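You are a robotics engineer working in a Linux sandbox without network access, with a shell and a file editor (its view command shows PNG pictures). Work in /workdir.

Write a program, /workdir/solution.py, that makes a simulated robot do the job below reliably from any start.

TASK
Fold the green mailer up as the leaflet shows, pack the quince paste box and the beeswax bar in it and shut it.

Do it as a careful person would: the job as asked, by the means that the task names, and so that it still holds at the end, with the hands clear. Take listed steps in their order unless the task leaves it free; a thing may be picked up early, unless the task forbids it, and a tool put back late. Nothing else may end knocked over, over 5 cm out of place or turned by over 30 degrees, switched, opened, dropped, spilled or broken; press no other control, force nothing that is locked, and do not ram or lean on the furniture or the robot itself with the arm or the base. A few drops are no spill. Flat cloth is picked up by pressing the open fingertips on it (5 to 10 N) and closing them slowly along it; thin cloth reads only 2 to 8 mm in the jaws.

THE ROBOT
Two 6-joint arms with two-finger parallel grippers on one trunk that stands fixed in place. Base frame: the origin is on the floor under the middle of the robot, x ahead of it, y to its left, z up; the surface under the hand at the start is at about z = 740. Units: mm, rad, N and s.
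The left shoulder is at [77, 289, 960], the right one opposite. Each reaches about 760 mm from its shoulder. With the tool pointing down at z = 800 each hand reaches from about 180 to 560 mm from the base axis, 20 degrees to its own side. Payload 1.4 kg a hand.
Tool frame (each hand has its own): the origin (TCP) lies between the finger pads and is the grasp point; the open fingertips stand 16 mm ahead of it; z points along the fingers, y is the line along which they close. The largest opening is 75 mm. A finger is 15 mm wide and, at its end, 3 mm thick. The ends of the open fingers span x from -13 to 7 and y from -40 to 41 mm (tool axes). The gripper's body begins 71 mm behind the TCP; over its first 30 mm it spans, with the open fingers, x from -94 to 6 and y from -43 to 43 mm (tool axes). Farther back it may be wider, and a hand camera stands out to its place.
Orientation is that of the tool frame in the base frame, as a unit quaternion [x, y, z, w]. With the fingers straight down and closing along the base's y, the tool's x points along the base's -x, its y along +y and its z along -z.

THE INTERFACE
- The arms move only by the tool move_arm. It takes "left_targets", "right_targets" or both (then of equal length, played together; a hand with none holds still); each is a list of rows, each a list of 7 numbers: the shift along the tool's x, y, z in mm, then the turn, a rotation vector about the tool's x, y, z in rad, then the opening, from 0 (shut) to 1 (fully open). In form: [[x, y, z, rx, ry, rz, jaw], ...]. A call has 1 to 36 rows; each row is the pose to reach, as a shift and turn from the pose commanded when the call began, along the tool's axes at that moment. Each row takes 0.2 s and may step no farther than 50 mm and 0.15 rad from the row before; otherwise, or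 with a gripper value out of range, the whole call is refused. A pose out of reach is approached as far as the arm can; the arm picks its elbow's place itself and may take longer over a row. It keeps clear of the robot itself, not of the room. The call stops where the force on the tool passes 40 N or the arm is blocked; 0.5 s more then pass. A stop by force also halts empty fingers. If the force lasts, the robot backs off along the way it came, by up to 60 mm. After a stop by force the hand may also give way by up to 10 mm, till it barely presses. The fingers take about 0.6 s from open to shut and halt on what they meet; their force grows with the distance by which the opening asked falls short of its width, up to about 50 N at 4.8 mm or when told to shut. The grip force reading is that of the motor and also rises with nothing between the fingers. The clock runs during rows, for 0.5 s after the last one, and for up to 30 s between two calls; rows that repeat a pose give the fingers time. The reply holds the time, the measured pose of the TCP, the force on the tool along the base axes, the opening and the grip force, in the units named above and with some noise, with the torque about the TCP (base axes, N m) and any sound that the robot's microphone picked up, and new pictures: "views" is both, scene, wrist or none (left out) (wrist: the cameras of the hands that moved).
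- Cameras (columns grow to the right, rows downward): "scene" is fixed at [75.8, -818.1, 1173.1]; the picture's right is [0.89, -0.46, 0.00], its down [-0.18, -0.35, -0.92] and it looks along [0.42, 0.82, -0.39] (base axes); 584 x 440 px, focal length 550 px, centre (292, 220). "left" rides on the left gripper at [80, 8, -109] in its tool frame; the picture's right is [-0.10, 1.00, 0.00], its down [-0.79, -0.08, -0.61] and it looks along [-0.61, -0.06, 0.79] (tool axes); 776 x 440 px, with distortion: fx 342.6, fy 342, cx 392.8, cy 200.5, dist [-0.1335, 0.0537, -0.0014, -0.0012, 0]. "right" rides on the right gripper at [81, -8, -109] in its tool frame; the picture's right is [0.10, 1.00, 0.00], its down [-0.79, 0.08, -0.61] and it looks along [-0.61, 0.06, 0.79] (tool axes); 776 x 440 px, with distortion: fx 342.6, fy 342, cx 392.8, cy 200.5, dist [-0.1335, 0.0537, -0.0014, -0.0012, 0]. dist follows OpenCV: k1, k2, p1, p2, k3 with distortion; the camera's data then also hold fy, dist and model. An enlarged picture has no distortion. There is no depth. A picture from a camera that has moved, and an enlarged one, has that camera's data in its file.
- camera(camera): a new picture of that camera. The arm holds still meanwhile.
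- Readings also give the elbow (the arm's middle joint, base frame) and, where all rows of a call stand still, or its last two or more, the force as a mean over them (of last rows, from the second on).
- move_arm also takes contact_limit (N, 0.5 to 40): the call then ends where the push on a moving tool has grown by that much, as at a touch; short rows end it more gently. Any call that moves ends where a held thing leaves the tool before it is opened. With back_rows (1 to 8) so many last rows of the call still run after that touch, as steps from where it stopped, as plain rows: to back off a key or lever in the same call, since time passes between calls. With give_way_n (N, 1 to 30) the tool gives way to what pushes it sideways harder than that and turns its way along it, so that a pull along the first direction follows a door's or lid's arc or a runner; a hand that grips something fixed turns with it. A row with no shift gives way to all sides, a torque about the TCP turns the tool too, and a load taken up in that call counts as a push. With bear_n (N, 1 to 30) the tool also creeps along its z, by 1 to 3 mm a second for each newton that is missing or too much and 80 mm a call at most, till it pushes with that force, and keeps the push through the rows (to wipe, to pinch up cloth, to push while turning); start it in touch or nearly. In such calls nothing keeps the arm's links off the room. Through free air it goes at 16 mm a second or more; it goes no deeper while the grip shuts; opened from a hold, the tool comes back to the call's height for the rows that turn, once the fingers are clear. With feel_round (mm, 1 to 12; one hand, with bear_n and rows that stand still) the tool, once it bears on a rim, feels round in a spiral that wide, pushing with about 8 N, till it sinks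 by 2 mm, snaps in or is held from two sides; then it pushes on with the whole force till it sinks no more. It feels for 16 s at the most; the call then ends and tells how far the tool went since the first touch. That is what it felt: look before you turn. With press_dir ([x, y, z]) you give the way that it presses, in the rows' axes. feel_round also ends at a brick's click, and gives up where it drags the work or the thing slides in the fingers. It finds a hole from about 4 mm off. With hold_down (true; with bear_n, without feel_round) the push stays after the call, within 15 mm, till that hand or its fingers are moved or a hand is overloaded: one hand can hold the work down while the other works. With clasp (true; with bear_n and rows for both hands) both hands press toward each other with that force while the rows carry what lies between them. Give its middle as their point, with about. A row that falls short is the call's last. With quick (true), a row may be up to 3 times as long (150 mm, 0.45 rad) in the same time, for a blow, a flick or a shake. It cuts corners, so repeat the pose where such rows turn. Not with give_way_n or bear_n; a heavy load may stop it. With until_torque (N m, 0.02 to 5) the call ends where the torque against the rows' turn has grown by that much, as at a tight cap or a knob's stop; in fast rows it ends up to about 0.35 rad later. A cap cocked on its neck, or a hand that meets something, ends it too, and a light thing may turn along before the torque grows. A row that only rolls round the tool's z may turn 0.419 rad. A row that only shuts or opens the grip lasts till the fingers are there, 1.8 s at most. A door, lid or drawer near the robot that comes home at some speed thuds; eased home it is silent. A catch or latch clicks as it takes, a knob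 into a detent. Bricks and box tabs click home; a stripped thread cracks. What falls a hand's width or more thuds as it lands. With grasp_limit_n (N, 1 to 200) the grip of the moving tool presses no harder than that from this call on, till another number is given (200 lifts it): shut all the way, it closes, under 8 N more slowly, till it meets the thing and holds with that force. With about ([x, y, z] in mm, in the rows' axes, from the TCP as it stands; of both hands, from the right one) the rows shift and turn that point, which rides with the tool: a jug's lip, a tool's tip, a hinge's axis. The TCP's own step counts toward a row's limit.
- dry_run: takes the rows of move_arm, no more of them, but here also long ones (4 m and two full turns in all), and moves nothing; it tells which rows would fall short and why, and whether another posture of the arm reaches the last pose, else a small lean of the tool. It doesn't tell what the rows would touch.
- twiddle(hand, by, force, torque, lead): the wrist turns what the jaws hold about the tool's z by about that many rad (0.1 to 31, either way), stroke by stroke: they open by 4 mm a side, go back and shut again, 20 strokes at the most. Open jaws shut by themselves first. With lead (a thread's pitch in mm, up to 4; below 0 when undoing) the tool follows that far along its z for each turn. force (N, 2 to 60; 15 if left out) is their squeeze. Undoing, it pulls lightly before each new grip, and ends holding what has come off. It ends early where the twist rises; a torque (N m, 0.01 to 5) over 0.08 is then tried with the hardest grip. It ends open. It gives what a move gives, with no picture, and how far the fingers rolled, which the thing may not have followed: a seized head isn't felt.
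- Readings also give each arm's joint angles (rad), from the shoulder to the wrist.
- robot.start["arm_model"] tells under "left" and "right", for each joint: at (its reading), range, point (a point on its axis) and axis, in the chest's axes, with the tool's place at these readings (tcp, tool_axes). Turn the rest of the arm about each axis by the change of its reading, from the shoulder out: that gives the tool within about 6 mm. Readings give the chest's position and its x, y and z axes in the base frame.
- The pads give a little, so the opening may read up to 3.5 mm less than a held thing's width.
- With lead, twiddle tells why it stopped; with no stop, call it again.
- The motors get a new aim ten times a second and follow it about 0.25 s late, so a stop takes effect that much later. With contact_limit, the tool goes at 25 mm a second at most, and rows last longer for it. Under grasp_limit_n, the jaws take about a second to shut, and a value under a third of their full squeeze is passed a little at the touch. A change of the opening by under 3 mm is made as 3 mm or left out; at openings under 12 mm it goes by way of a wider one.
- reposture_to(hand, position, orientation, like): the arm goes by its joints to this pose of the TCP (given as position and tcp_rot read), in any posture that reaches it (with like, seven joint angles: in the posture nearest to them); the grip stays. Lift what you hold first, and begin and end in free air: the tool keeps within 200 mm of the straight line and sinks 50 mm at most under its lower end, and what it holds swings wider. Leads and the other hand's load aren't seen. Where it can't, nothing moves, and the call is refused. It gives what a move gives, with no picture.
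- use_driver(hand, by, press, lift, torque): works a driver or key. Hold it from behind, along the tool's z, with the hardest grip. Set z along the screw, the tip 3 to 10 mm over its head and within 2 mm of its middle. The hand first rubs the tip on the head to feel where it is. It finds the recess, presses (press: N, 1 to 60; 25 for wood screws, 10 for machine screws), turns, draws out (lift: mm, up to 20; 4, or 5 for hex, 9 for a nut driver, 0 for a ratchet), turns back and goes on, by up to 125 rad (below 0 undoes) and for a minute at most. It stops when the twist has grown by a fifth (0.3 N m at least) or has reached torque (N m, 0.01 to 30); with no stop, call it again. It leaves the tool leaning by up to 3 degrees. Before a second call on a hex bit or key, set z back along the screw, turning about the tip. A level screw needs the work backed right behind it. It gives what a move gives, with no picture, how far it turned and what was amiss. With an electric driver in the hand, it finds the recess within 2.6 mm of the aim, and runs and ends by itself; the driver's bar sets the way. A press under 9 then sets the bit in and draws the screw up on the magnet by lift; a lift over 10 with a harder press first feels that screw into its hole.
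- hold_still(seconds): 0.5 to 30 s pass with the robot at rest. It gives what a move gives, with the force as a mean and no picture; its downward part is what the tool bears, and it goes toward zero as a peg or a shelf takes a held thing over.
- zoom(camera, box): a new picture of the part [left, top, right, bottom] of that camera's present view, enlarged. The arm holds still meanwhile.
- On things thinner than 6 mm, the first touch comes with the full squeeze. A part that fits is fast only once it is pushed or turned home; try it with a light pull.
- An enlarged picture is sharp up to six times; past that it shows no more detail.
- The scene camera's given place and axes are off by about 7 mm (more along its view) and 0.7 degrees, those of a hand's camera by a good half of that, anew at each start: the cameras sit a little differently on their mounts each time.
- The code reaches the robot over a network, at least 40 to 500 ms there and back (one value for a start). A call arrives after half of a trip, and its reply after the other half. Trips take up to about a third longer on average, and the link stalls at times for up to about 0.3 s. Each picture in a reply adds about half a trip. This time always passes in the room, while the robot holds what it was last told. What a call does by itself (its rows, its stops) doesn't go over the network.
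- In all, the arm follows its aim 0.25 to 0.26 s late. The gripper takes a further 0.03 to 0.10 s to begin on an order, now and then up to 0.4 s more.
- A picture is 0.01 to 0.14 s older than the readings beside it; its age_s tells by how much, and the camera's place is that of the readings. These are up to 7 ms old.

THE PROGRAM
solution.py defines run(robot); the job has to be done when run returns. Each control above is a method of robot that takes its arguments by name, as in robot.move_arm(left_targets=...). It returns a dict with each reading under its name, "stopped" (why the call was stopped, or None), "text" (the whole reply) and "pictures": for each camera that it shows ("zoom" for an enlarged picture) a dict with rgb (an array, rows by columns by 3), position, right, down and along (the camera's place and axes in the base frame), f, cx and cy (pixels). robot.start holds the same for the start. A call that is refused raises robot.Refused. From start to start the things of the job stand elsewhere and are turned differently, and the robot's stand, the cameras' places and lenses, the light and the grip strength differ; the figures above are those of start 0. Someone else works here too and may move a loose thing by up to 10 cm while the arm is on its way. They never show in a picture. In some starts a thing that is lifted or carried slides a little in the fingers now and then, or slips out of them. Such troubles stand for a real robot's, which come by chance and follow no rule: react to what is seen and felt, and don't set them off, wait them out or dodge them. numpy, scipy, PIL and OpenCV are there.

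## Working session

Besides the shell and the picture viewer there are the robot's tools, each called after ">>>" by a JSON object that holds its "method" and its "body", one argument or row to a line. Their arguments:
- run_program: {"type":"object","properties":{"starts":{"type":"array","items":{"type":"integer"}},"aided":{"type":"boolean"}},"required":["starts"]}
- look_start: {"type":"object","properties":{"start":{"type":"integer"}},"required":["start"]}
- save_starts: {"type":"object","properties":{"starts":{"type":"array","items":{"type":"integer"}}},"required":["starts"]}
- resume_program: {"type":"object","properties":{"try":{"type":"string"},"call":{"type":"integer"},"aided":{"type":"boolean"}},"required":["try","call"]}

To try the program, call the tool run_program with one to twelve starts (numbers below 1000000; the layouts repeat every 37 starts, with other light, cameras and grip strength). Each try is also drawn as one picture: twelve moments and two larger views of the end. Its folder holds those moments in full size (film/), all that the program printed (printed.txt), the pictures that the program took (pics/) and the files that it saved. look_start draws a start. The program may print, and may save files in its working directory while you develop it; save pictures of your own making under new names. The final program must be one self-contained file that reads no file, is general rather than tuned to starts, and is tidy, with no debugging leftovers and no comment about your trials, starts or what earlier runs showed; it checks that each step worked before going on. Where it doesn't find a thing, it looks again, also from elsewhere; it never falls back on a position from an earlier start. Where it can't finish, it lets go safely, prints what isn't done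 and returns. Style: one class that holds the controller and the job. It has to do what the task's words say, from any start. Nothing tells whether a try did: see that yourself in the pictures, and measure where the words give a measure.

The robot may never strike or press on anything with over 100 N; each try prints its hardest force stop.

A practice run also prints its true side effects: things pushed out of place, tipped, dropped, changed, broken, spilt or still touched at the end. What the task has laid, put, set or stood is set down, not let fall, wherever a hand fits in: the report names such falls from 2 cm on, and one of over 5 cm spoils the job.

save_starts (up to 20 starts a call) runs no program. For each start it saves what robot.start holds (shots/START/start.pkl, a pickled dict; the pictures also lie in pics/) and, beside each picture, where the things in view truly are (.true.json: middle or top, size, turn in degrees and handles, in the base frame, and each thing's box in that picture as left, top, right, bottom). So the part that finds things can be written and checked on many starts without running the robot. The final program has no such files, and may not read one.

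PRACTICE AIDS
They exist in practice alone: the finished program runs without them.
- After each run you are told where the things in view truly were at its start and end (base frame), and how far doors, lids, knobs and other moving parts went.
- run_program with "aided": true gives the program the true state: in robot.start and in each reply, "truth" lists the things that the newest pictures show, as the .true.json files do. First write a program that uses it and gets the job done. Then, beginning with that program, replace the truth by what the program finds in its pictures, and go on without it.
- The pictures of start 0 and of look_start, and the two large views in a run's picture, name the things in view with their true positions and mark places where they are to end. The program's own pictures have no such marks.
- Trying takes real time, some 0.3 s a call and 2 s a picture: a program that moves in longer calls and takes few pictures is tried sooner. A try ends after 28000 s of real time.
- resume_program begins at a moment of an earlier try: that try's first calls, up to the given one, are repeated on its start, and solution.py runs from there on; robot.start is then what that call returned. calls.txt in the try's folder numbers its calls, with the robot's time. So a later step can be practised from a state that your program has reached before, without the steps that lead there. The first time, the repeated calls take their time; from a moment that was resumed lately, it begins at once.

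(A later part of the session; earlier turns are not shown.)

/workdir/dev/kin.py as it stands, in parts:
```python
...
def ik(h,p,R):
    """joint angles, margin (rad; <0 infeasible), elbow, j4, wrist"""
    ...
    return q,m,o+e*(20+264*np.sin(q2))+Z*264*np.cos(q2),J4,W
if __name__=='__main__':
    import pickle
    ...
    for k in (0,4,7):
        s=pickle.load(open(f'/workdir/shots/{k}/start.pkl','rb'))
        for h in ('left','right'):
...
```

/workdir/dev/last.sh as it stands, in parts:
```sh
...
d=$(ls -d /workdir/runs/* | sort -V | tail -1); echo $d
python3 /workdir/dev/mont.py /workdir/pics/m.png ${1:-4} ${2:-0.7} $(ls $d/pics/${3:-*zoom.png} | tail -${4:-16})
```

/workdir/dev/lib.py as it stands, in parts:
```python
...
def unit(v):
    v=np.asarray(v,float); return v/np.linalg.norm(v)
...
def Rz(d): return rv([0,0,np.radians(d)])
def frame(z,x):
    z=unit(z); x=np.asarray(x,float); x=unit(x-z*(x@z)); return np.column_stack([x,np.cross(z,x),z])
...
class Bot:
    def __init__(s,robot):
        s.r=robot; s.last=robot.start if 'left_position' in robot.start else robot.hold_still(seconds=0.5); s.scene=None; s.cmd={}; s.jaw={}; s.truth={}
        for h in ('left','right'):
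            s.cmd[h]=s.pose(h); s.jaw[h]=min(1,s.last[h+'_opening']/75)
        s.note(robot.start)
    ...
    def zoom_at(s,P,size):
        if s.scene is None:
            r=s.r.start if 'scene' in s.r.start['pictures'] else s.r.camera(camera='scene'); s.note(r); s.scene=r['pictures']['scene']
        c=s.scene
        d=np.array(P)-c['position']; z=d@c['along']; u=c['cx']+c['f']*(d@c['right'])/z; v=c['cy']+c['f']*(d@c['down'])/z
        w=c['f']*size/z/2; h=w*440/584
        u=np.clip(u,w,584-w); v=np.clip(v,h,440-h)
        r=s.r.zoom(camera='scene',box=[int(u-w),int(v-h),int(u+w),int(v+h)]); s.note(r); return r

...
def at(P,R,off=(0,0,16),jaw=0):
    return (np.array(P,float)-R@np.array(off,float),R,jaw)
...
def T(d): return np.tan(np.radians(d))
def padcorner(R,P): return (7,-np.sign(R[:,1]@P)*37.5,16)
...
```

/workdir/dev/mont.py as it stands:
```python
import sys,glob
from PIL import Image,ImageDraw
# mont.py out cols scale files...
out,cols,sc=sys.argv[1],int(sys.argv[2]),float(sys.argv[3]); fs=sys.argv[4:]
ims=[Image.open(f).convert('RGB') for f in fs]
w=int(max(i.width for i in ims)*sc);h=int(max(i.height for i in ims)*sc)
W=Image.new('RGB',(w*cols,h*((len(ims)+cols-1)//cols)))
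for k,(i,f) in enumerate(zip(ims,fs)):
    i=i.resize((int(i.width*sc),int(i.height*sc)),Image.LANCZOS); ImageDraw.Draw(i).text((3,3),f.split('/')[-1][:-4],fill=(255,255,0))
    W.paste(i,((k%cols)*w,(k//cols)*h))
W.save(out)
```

>>> {"method": "resume_program", "body": {
  "try": "019_start78",
  "call": 2,
  "aided": true
}}

```text
start 78: the program ran to its end; ended at 18 s after 29 calls; force stops 0; side effects: farm box is still touched; picture: runs/021_start78/film.png
truly, at the start (base frame, mm): green mailer middle [395.0, -9.0, 741.0], turned -99.0 degrees; quince paste box middle [544.0, 204.0, 749.0], turned 60.0 degrees; green mailer inside top [399.0, -9.0, 743.0], turned -99.0 degrees; beeswax bar middle [527.0, -245.0, 749.0], turned 70.0 degrees; green mailer right inner wall middle [364.0, -208.0, 741.0], turned to 0.0 degrees (shut 90.0, open 0.0); green mailer left inner wall middle [427.0, 191.0, 741.0], turned to 0.0 degrees (shut 90.0, open 0.0); green mailer right wall top middle [369.0, -174.0, 741.0], turned to 0.0 degrees (shut 90.0, open 0.0); green mailer left front ear middle [325.0, 125.0, 741.0], turned to -0.0 degrees (shut 90.0, open 0.0); green mailer left wall top middle [421.0, 156.0, 741.0], turned to 0.0 degrees (shut 90.0, open 0.0); green mailer right outer wall middle [375.0, -138.0, 741.0], turned to -0.0 degrees (shut 90.0, open 0.0)
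truly, at the end (base frame, mm): green mailer middle [395.0, -9.0, 741.0], turned -99.0 degrees; quince paste box middle [544.0, 204.0, 749.0], turned 60.0 degrees; green mailer inside top [399.0, -10.0, 743.0], turned -99.0 degrees; beeswax bar middle [527.0, -245.0, 749.0], turned 70.0 degrees; green mailer back wall middle [486.0, -23.0, 741.0], turned to 0.0 degrees (shut 90.0, open 0.0); green mailer front wall middle [305.0, 5.0, 742.0], turned to -0.0 degrees (shut 90.0, open 0.0); green mailer right front ear middle [287.0, -115.0, 742.0], turned to -0.0 degrees (shut 90.0, open 0.0); green mailer left back ear middle [503.0, 97.0, 742.0], turned to 0.0 degrees (shut 90.0, open 0.0); green mailer lid middle [574.0, -37.0, 742.0], turned to -0.0 degrees (shut 90.0, open 0.0); green mailer right back ear middle [465.0, -143.0, 742.0], turned to 0.0 degrees (shut 90.0, open 0.0); green mailer left outer wall middle [415.0, 120.0, 742.0], turned to 0.0 degrees (shut 90.0, open 0.0); green mailer right outer wall middle [375.0, -138.0, 742.0], turned to 0.0 degrees (shut 90.0, open 0.0); green mailer left front ear middle [325.0, 125.0, 742.0], turned to -0.0 degrees (shut 90.0, open 0.0); green mailer left lid wing middle [592.0, 72.0, 742.0], turned to -0.0 degrees (shut 90.0, open 0.0); green mailer left wall top middle [421.0, 156.0, 742.0], turned to -0.0 degrees (shut 90.0, open 0.0); green mailer right lid wing middle [557.0, -147.0, 742.0], turned to -0.0 degrees (shut 90.0, open 0.0)
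truly, parts that move: green mailer right inner wall turns from 90 (shut) to 0 (open) degrees: 0 at the start, 0 to 0 on the way, 0 at the end; green mailer left inner wall turns from 90 (shut) to 0 (open) degrees: 0 at the start, 0 to 0 on the way, 0 at the end; green mailer right wall top turns from 90 (shut) to 0 (open) degrees: 0 at the start, 0 to 0 on the way, -0 at the end; green mailer left front ear turns from 90 (shut) to 0 (open) degrees: -0 at the start, -0 to -0 on the way, -0 at the end; green mailer left wall top turns from 90 (shut) to 0 (open) degrees: 0 at the start, 0 to 0 on the way, -0 at the end; green mailer right outer wall turns from 90 (shut) to 0 (open) degrees: -0 at the start, -0 to -0 on the way, 0 at the end; green mailer back wall turns from 90 (shut) to 0 (open) degrees: -0 at the start, -0 to -0 on the way, 0 at the end; green mailer left back ear turns from 90 (shut) to 0 (open) degrees: 0 at the start, 0 to 0 on the way, 0 at the end
[0.562, 1.285, 0.0, 0.714, 1.164, 0.979, -1.082] [290.9, 154.1, 1033.9] [0.92, -0.012, 0.0, 2.239, 0.613, 1.693, -0.707] [70.2, -287.0, 1223.9]
-160 5 : row 1, 2 6.0 mm and 0.0 rad; no clear posture reaches the last pose from here; 
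-160 40 : row 25,   3.0 mm and 0.0 rad; no clear posture reaches the last pose from here;
-160 90 : row 19,   6.0 mm and 0.0 rad; no clear posture reaches the last pose from here;
-134 5 : row 28,  t by 8.0 mm and 0.0 rad; no clear posture reaches the last pose from h
-134 40 : row 21,   8.0 mm and 0.0 rad; no clear posture reaches the last pose from here;
-134 90 : row 17,   6.0 mm and 0.0 rad; no clear posture reaches the last pose from here;
-90 5 : row 30,  t by 4.0 mm and 0.0 rad; no clear posture reaches the last pose from h
-90 40 : row 19,  y 8.0 mm and 0.0 rad; no clear posture reaches the last pose from here
-90 90 : row 14,  row 14: the arm would meet the other arm; short by 5.0 mm and 0.0 rad;
-50 5 : row 26,   6.0 mm and 0.0 rad; no clear posture reaches the last pose from here;
-50 40 : row 22,  y 6.0 mm and 0.0 rad; no clear posture reaches the last pose from here
-50 90 : row 18,  y 3.0 mm and 0.0 rad; no clear posture reaches the last pose from here
  !! ['right hand out of reach, approached as far as the arm can: row 34 (row 34: the arm would meet the other arm; short by 7.0 mm and 0.0 rad)']
[  34.4 -133.5   40.5] [1.033, 0.426, 0.0, 2.063, 0.354, 1.73, -0.614]
  !! ['right hand out of reach, approached as far as the arm can: row 3 (row 3: the arm would meet the other arm; short by 6.0 mm and 0.0 rad)']
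[  25.3 -132.7   40.1]
```

```bash
cd /workdir/dev; cat > probe_fit2.py <<'E'
from lib import *
from scipy.optimize import least_squares
S,B=pickle.load(open('probe_pts.pkl','rb'))
M=Rz(-99);U,V=M[:,0],M[:,1];c=np.array([395,-9,740.]);W=lambda *p:c+M@np.array(p,float)
R1=frame(-Z+U*T(30)-V*T(15),-U); p1=at(W(0,50,-4),R1,(7,0,16))[0]
R2=frame(-Z+V*T(15)-U*T(12),U+V*T(10))
for v,z,r in ((-160,40,25),(-160,90,19),(-134,5,28),(-134,40,21),(-134,90,17),(-90,5,30),(-90,40,19),(-90,90,14),(-50,5,26),(-50,40,22),(-50,90,18)):
    S.append((p1,R1,0,at(W(130-5*(r-1)+6,v,z),R2,padcorner(R2,V))[0],R2,1))
A=np.array([s[0] for s in S]);RA=np.array([s[1] for s in S]);P=np.array([s[3] for s in S]);RB=np.array([s[4] for s in S])
def links(h,Ps,Rs):
    o=[];nn=[]
    for p,R in zip(Ps,Rs):
        q,m,E,J4,W=ik(h,p,R); o.append([E+(J4-E)*t for t in np.linspace(0,1,7)]+[(J4+W)/2,W])
        n=np.array([-np.sin(q[0]),np.cos(q[0]),0]); nn.append(np.cross(unit(J4-E),n))
    return np.array(o),np.array(nn)
(LA,NA),(LB,NB)=links('left',A,RA),links('right',P,RB)
def res(x,K):
    c=x[:3*K].reshape(K,3); r=x[3*K:4*K]; y=x[4*K:]
    rl=np.r_[np.interp(range(7),[0,2,4,6],y[:4]),y[4],y[5]]; of=np.r_[np.interp(range(7),[0,2,6],[y[6],y[7],0]),0,0]
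    a=np.concatenate([A[:,None]+np.einsum('nij,kj->nki',RA,c),LA+NA[:,None]*of[:,None]],1); b=np.concatenate([P[:,None]+np.einsum('nij,kj->nki',RB,c),LB+NB[:,None]*of[:,None]],1)
    rr=np.r_[r,rl]
    d=np.linalg.norm(a[:,:,None]-b[:,None],axis=-1)-rr[:,None]-rr[None]
    d[:,:K,:K]=1e3
    return d.reshape(len(A),-1).min(1)
best={}
rng=np.random.default_rng(0)
for K in (1,3,5):
    for t in range(14):
        c=np.array([[-44,0,-90],[80,0,-110],[0,0,-5],[-44,40,-85],[-44,-40,-85]])[:K]+rng.normal(0,10,(K,3))
        x=np.r_[c.ravel(),np.array([65,35,35,45,45.])[:K]+rng.normal(0,8,K),np.array([80,50,50,50,50,50,0,30])+rng.normal(0,8,8)]
        f=least_squares(res,x,args=(K,),loss='soft_l1',f_scale=4,max_nfev=50)
        if K not in best or f.cost<best[K].cost: best[K]=f
    f=best[K]; print(K,np.sqrt(np.mean(f.fun**2)),np.percentile(f.fun,[0,5,50,95,100])); print(np.c_[f.x[:3*K].reshape(K,3),f.x[3*K:4*K]],f.x[4*K:],f.fun[-11:])
E
python3 probe_fit2.py
```

```text
1 10.397156893219373 [-31.6 -12.6  -0.1  18.8  35.9]
[[-29.5  10.3  -3.6  85.2]] [123.7  55.4  73.4   1.1  37.6  67.8  48.7  15. ] [-4.8 -3.2  2.   4.1 -0.8 -7.4  9.3 10.3 -1.4 -4.3 -2.5]
3 9.693276632129356 [-25.1 -12.5   0.1  18.9  25.5]
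[[-43.2  16.2 -22.8  68.1]
 [112.3  11.5 -89.6 -21.8]
 [ 65.4  -5.7  55.9 127. ]] [124.6  47.2  51.6  22.6  26.5  67.8  47.3  20.9] [-6.4 -4.5  0.1  2.5 -2.  -9.2  7.8  9.2  9.5  1.5 -3.6]
5 7.580626972548232 [-23.1 -11.1  -0.6  13.8  24.1]
[[ -48.5   -0.5 -158.4   77.7]
 [  94.3   73.1  -64.9   21.8]
 [ -55.4   51.     4.6   82.7]
 [ -60.    -7.  -158.8   70.3]
 [ -34.  -128.3 -101.8  -11.3]] [108.   20.5  62.8  -6.5  19.4  50.   46.8   6.2] [ -5.6  -7.4   4.2   2.7  -5.   -3.3   8.6   7.   -6.1 -12.   -4.2]
```

```bash
cd /workdir
cat > dev/top.py <<'E'
import numpy as np,pickle,cv2,sys
def project(c,P):
    d=P-np.array(c['position']); z=d@np.array(c['along']); x=d@np.array(c['right'])/z; y=d@np.array(c['down'])/z
    r2=x*x+y*y; ok=(z>20)&(r2<2.2)
    if c.get('dist') is not None:
        k1,k2,p1,p2,k3=c['dist']; s=1+k1*r2+k2*r2*r2
        x,y=x*s+2*p1*x*y+p2*(r2+2*x*x),y*s+p1*(r2+2*y*y)+2*p2*x*y
    return c['cx']+c['f']*x,c['cy']+c.get('fy',c['f'])*y,ok
def top(c,s=4):
    X,Y=np.meshgrid(np.arange(1000,0,-s),np.arange(640,-640,-s),indexing='ij')
    u,v,ok=project(c,np.stack([X,Y,np.full(X.shape,741.)],-1))
    im=cv2.remap(np.ascontiguousarray(c['rgb']),u.astype('f'),v.astype('f'),cv2.INTER_LINEAR); im[~ok]=0
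    return im
if __name__=='__main__':
    tiles=[]
    for k in range(20):
        s=pickle.load(open(f'/workdir/shots/{k}/start.pkl','rb'))
        im=top(s['pictures']['scene'])
        for h in ('left','right'):
            w=top(s['pictures'][h]); m=(w.astype(int).max(-1)-w.min(-1)>22)|((im.max(-1)<70)&(w.max(-1)>0)); im[m]=w[m]
        for x in (200,400,700): im[(1000-x)//4,::3]=(255,255,0) if x!=400 else (0,255,255)
        im[::3,160]=(0,255,255)
        cv2.putText(im,str(k),(4,18),0,.6,(255,0,255),2); tiles.append(im)
    cv2.imwrite('/workdir/pics/m.png',np.vstack([np.hstack(tiles[i:i+5]) for i in range(0,20,5)])[...,::-1])
E
python3 dev/top.py
```

```text
(no output)
```

View /workdir/pics/m.png

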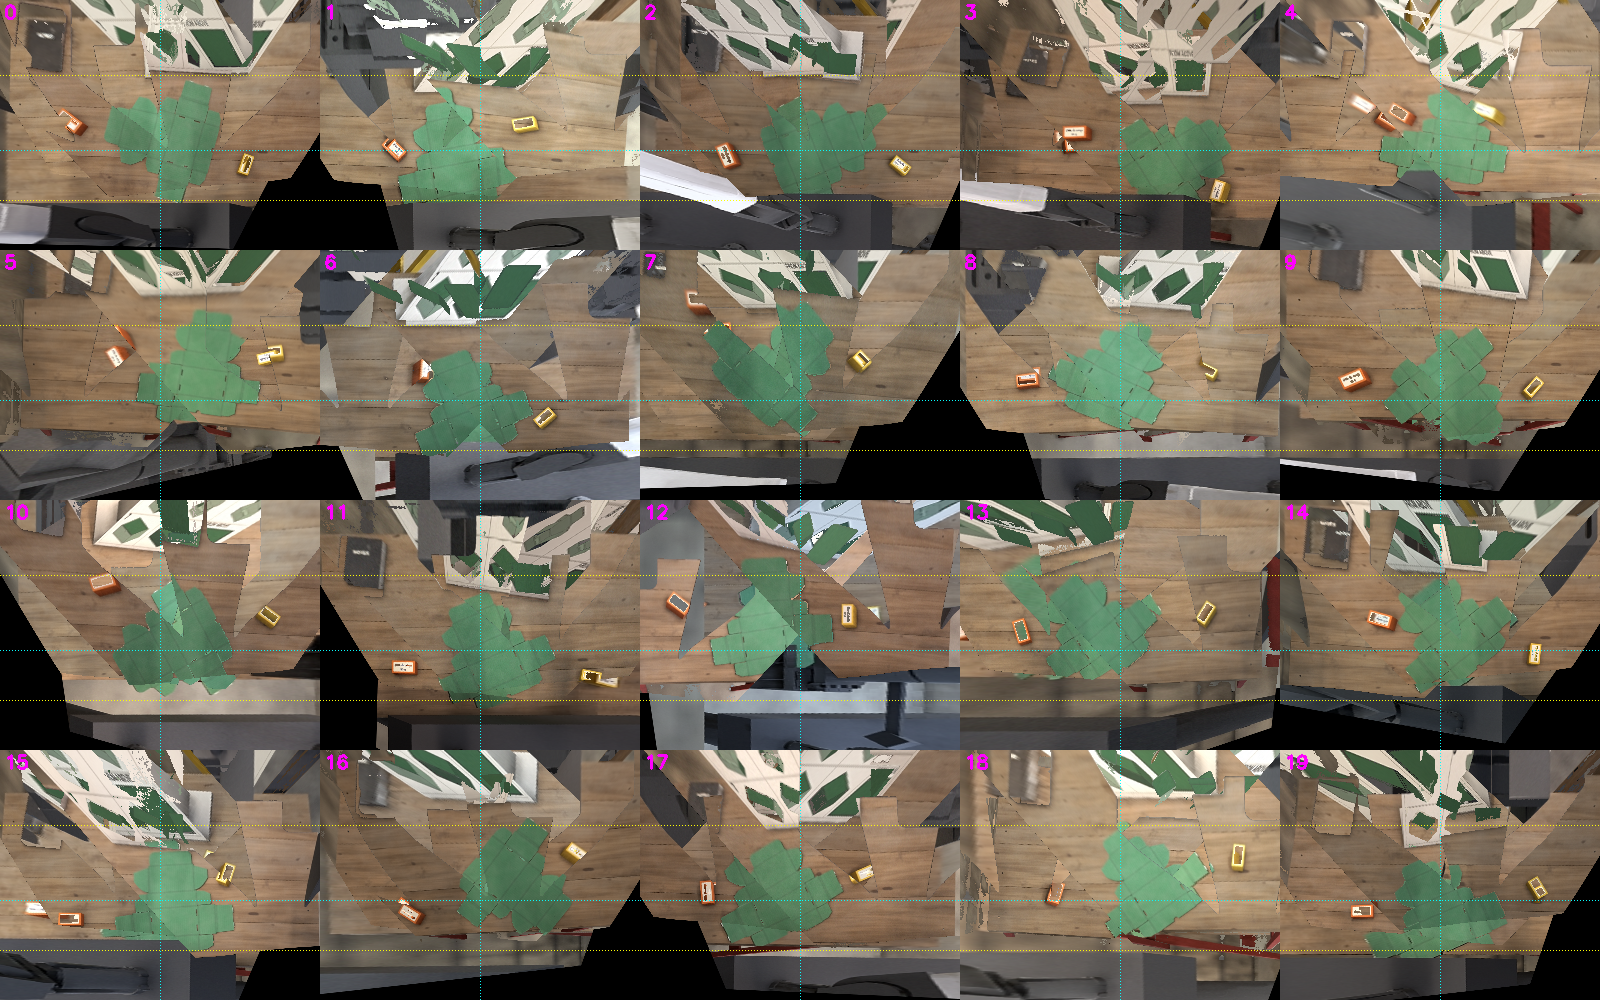

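```bash
cd /workdir; python3 dev/mont.py pics/m.png 3 0.9 shots/19/pics/000_scene.png shots/1/pics/000_scene.png shots/15/pics/000_scene.png shots/3/pics/000_scene.png shots/12/pics/000_scene.png shots/10/pics/000_scene.png
```

```text
(no output)
```

View /workdir/pics/m.png

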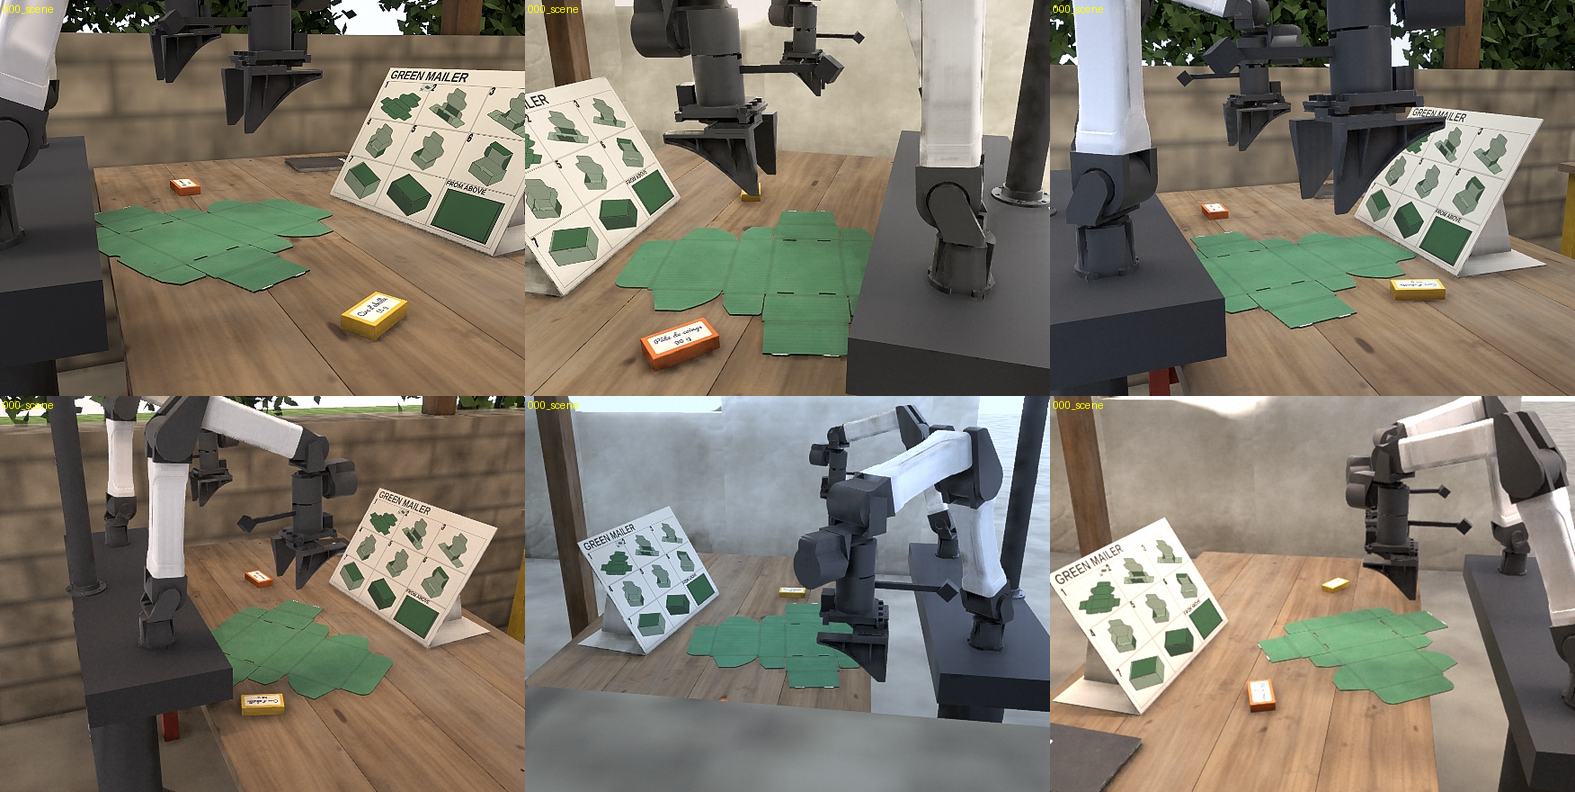

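```bash
cd /workdir/dev; cat > hand.py <<'E'
import numpy as np
from kin import ik
def boxpts(lo,hi,s=8):
    g=[np.linspace(a,b,max(2,int((b-a)/s)+1)) for a,b in zip(lo,hi)]
    P=np.stack(np.meshgrid(*g,indexing='ij'),-1).reshape(-1,3)
    return P[((P==lo)|(P==hi)).any(1)]
def cyl(c,ax,r,h0,h1):
    ax=np.array(ax,float); a=np.cross(ax,[.3,.5,.8]); a/=np.linalg.norm(a); b=np.cross(ax,a)
    return np.array([c+ax*h+r*(a*np.cos(t)+b*np.sin(t)) for h in np.linspace(h0,h1,max(2,int((h1-h0)/10))) for t in np.linspace(0,6.28,20)[:-1]])
D=[0,15,30,45,60,72,80]; XL=[-6,-14,-24,-38,-60,-84,-94]; TH=[3,5,7.5,12,18,23,25]
def finger(sg,w):
    o=[]
    for d in np.arange(0,81,4.):
        xl=np.interp(d,D,XL); t=np.interp(d,D,TH)
        for x in np.linspace(xl,7,max(3,int((7-xl)/6))):
            o+= [(x,sg*w/2,16-d),(x,sg*(w/2+t),16-d)]
    return np.array(o)
def hand(jaw,h='right'):
    s=1 if h=='left' else -1
    return dict(f1=finger(1,75*jaw),f2=finger(-1,75*jaw),body=boxpts([-80,-48,-98],[-6,48,-66]),motor=cyl(np.array([-44,0,0.]),[0,0,1],30,-195,-98),
        cam=np.r_[np.array([88,8*s,-119])+boxpts([-15]*3,[15]*3),[(x,0,-125) for x in range(-14,80,8)]])
def arm(h,p,R,jaw):
    o={k:p+v@R.T for k,v in hand(jaw,h).items()}
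    q,m,E,J4,W=ik(h,p,R)
    if q is None: return o,m
    e=np.array([np.cos(q[0]),np.sin(q[0]),0]); n=np.cross([0,0,1.],e); l=(W-J4)/74; a5=np.cross(l,n)*-1
    o['j5']=cyl(W,a5,30,30,85); o['j4']=cyl(J4,n,34,-36,36); f=(J4-E)/np.linalg.norm(J4-E); o['fore']=cyl(E+np.cross(f,n)*20,f,40,0,230)
    return o,m
if __name__=='__main__':
    import pickle,cv2,top
    from scipy.spatial.transform import Rotation as Rot
    T=[]
    for k,h in ((1,'left'),(12,'left'),(15,'right'),(19,'right'),(3,'right'),(10,'left')):
        s=pickle.load(open(f'/workdir/shots/{k}/start.pkl','rb')); c=s['pictures']['scene']
        o,_=arm(h,np.array(s[h+'_position']),Rot.from_quat(s[h+'_tcp_rot']).as_matrix(),1)
        u,v,_=top.project(c,np.concatenate([o[k] for k in o if k!='fore'])); cu,cv=(u.min()+u.max())/2,(v.min()+v.max())/2; z=400/max(np.ptp(u),np.ptp(v))
        im=cv2.warpAffine(np.ascontiguousarray(c['rgb']),np.array([[z,0,250-z*cu],[0,z,230-z*cv]]),(500,460),flags=cv2.INTER_CUBIC)
        im=(255*(im/255)**.6).astype('u1')
        for key,P in o.items():
            u,v,_=top.project(c,P); q=np.c_[250+z*(u-cu),230+z*(v-cv)].astype('i4')
            if key in('f1','f2','cam'):
                for a in q[::3]: cv2.circle(im,tuple(map(int,a)),0,(255,255,0))
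            else: cv2.polylines(im,[cv2.convexHull(q)],True,(255,0,0))
        T.append(im)
    cv2.imwrite('/workdir/pics/m.png',np.vstack([np.hstack(T[:3]),np.hstack(T[3:])])[...,::-1])
E
python3 hand.py
```

```text
(no output)
```

View /workdir/pics/m.png

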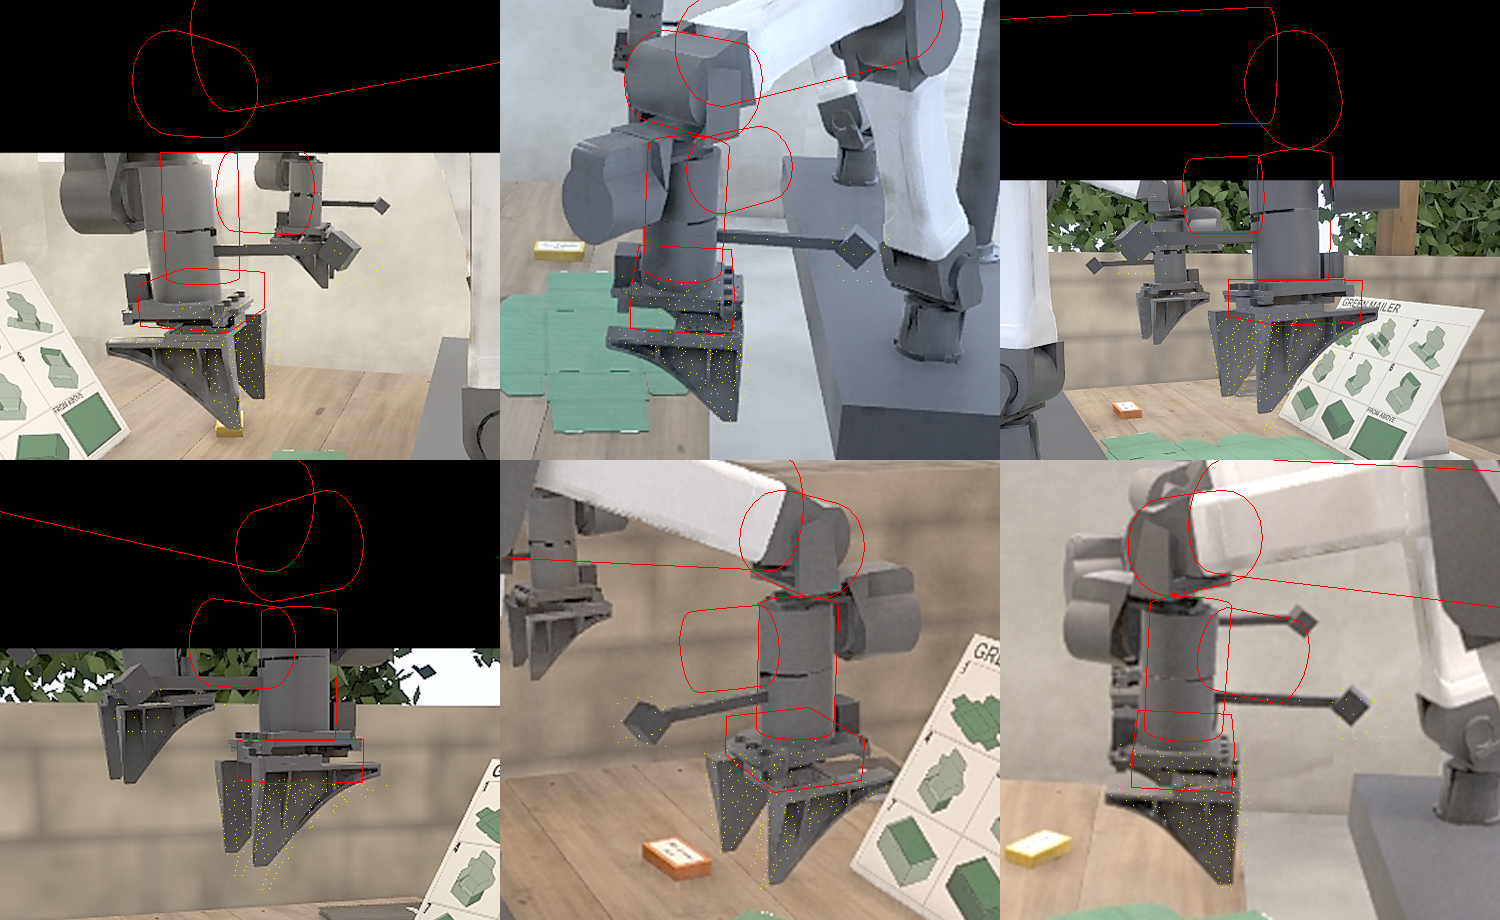

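```bash
cd /workdir/dev; sed -i 's/a5=np.cross(l,n)\*-1/a5=np.cross(l,n)/; s/np.array(\[88,8\*s,-119\])+boxpts(\[-15\]\*3,\[15\]\*3)/np.array([87,8*s,-119])+boxpts([-14]*3,[14]*3)/; s/^D=\[0,15,30,45,60,72,80\]; XL=.*/D=[0,15,30,45,60,70,80]; XL=[-7,-16,-28,-44,-68,-94,-94]; TH=[3,5,7.5,12,18,23,25]/' hand.py
cat > rect.py <<'E'
import numpy as np,pickle,cv2,json,top
from lib import Rz
T=[]
for k,cam in ((1,'scene'),(10,'scene'),(15,'left')):
    s=pickle.load(open(f'/workdir/shots/{k}/start.pkl','rb')); c=s['pictures'][cam]
    t=[x for x in json.load(open(f'/workdir/shots/{k}/pics/000_scene.true.json')) if x['name']=='green mailer'][0]
    V,U=np.meshgrid(np.arange(330,-150,-1.),np.arange(-260,260,1.),indexing='ij')
    P=np.stack([U,V,0*U],-1)@Rz(t['yaw']).T+[*t['centre'][:2],743]
    u,v,ok=top.project(c,P); im=cv2.remap(np.ascontiguousarray(c['rgb']),u.astype('f'),v.astype('f'),cv2.INTER_CUBIC)
    T.append(im)
cv2.imwrite('/workdir/pics/m.png',np.hstack(T)[...,::-1])
E
python3 rect.py
```

```text
Traceback (most recent call last):
  File "/workdir/dev/rect.py", line 6, in <module>
    t=[x for x in json.load(open(f'/workdir/shots/{k}/pics/000_scene.true.json')) if x['name']=='green mailer'][0]
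                                                                                     ~^^^^^^^^
TypeError: string indices must be integers, not 'str'
```

View /workdir/pics/m.png

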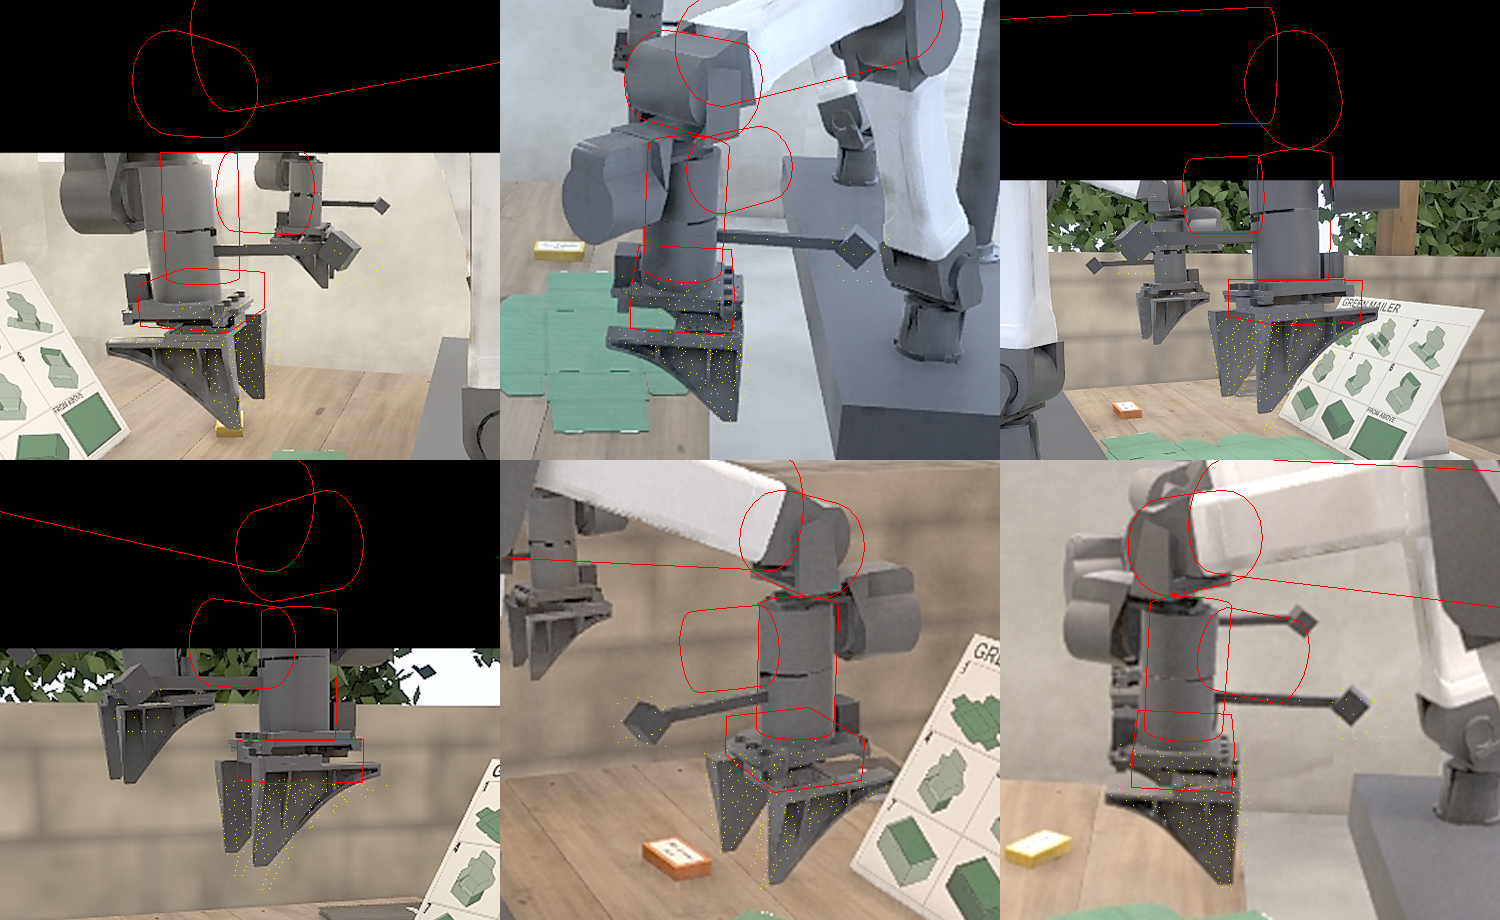

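```bash
cd /workdir && ls && ls dev runs | head -100
```

```text
dev
pics
runs
shots
solution.py
start0
dev:
__pycache__
hand.py
kin.py
last.sh
lib.py
mont.py
probe_fit.py
probe_fit2.py
probe_fit3.py
probe_fit4.py
probe_pts.pkl
rect.py
top.py

runs:
002_start0
003_start19
004_start19
005_start4
006_start4
007_start5
008_start5
009_start5
010_start5
011_start5
012_start5
013_start5
014_start5
015_start5
016_start5
017_start0
018_start4
018_start5
019_start115
019_start4
019_start41
019_start78
020_start4
021_start78
```

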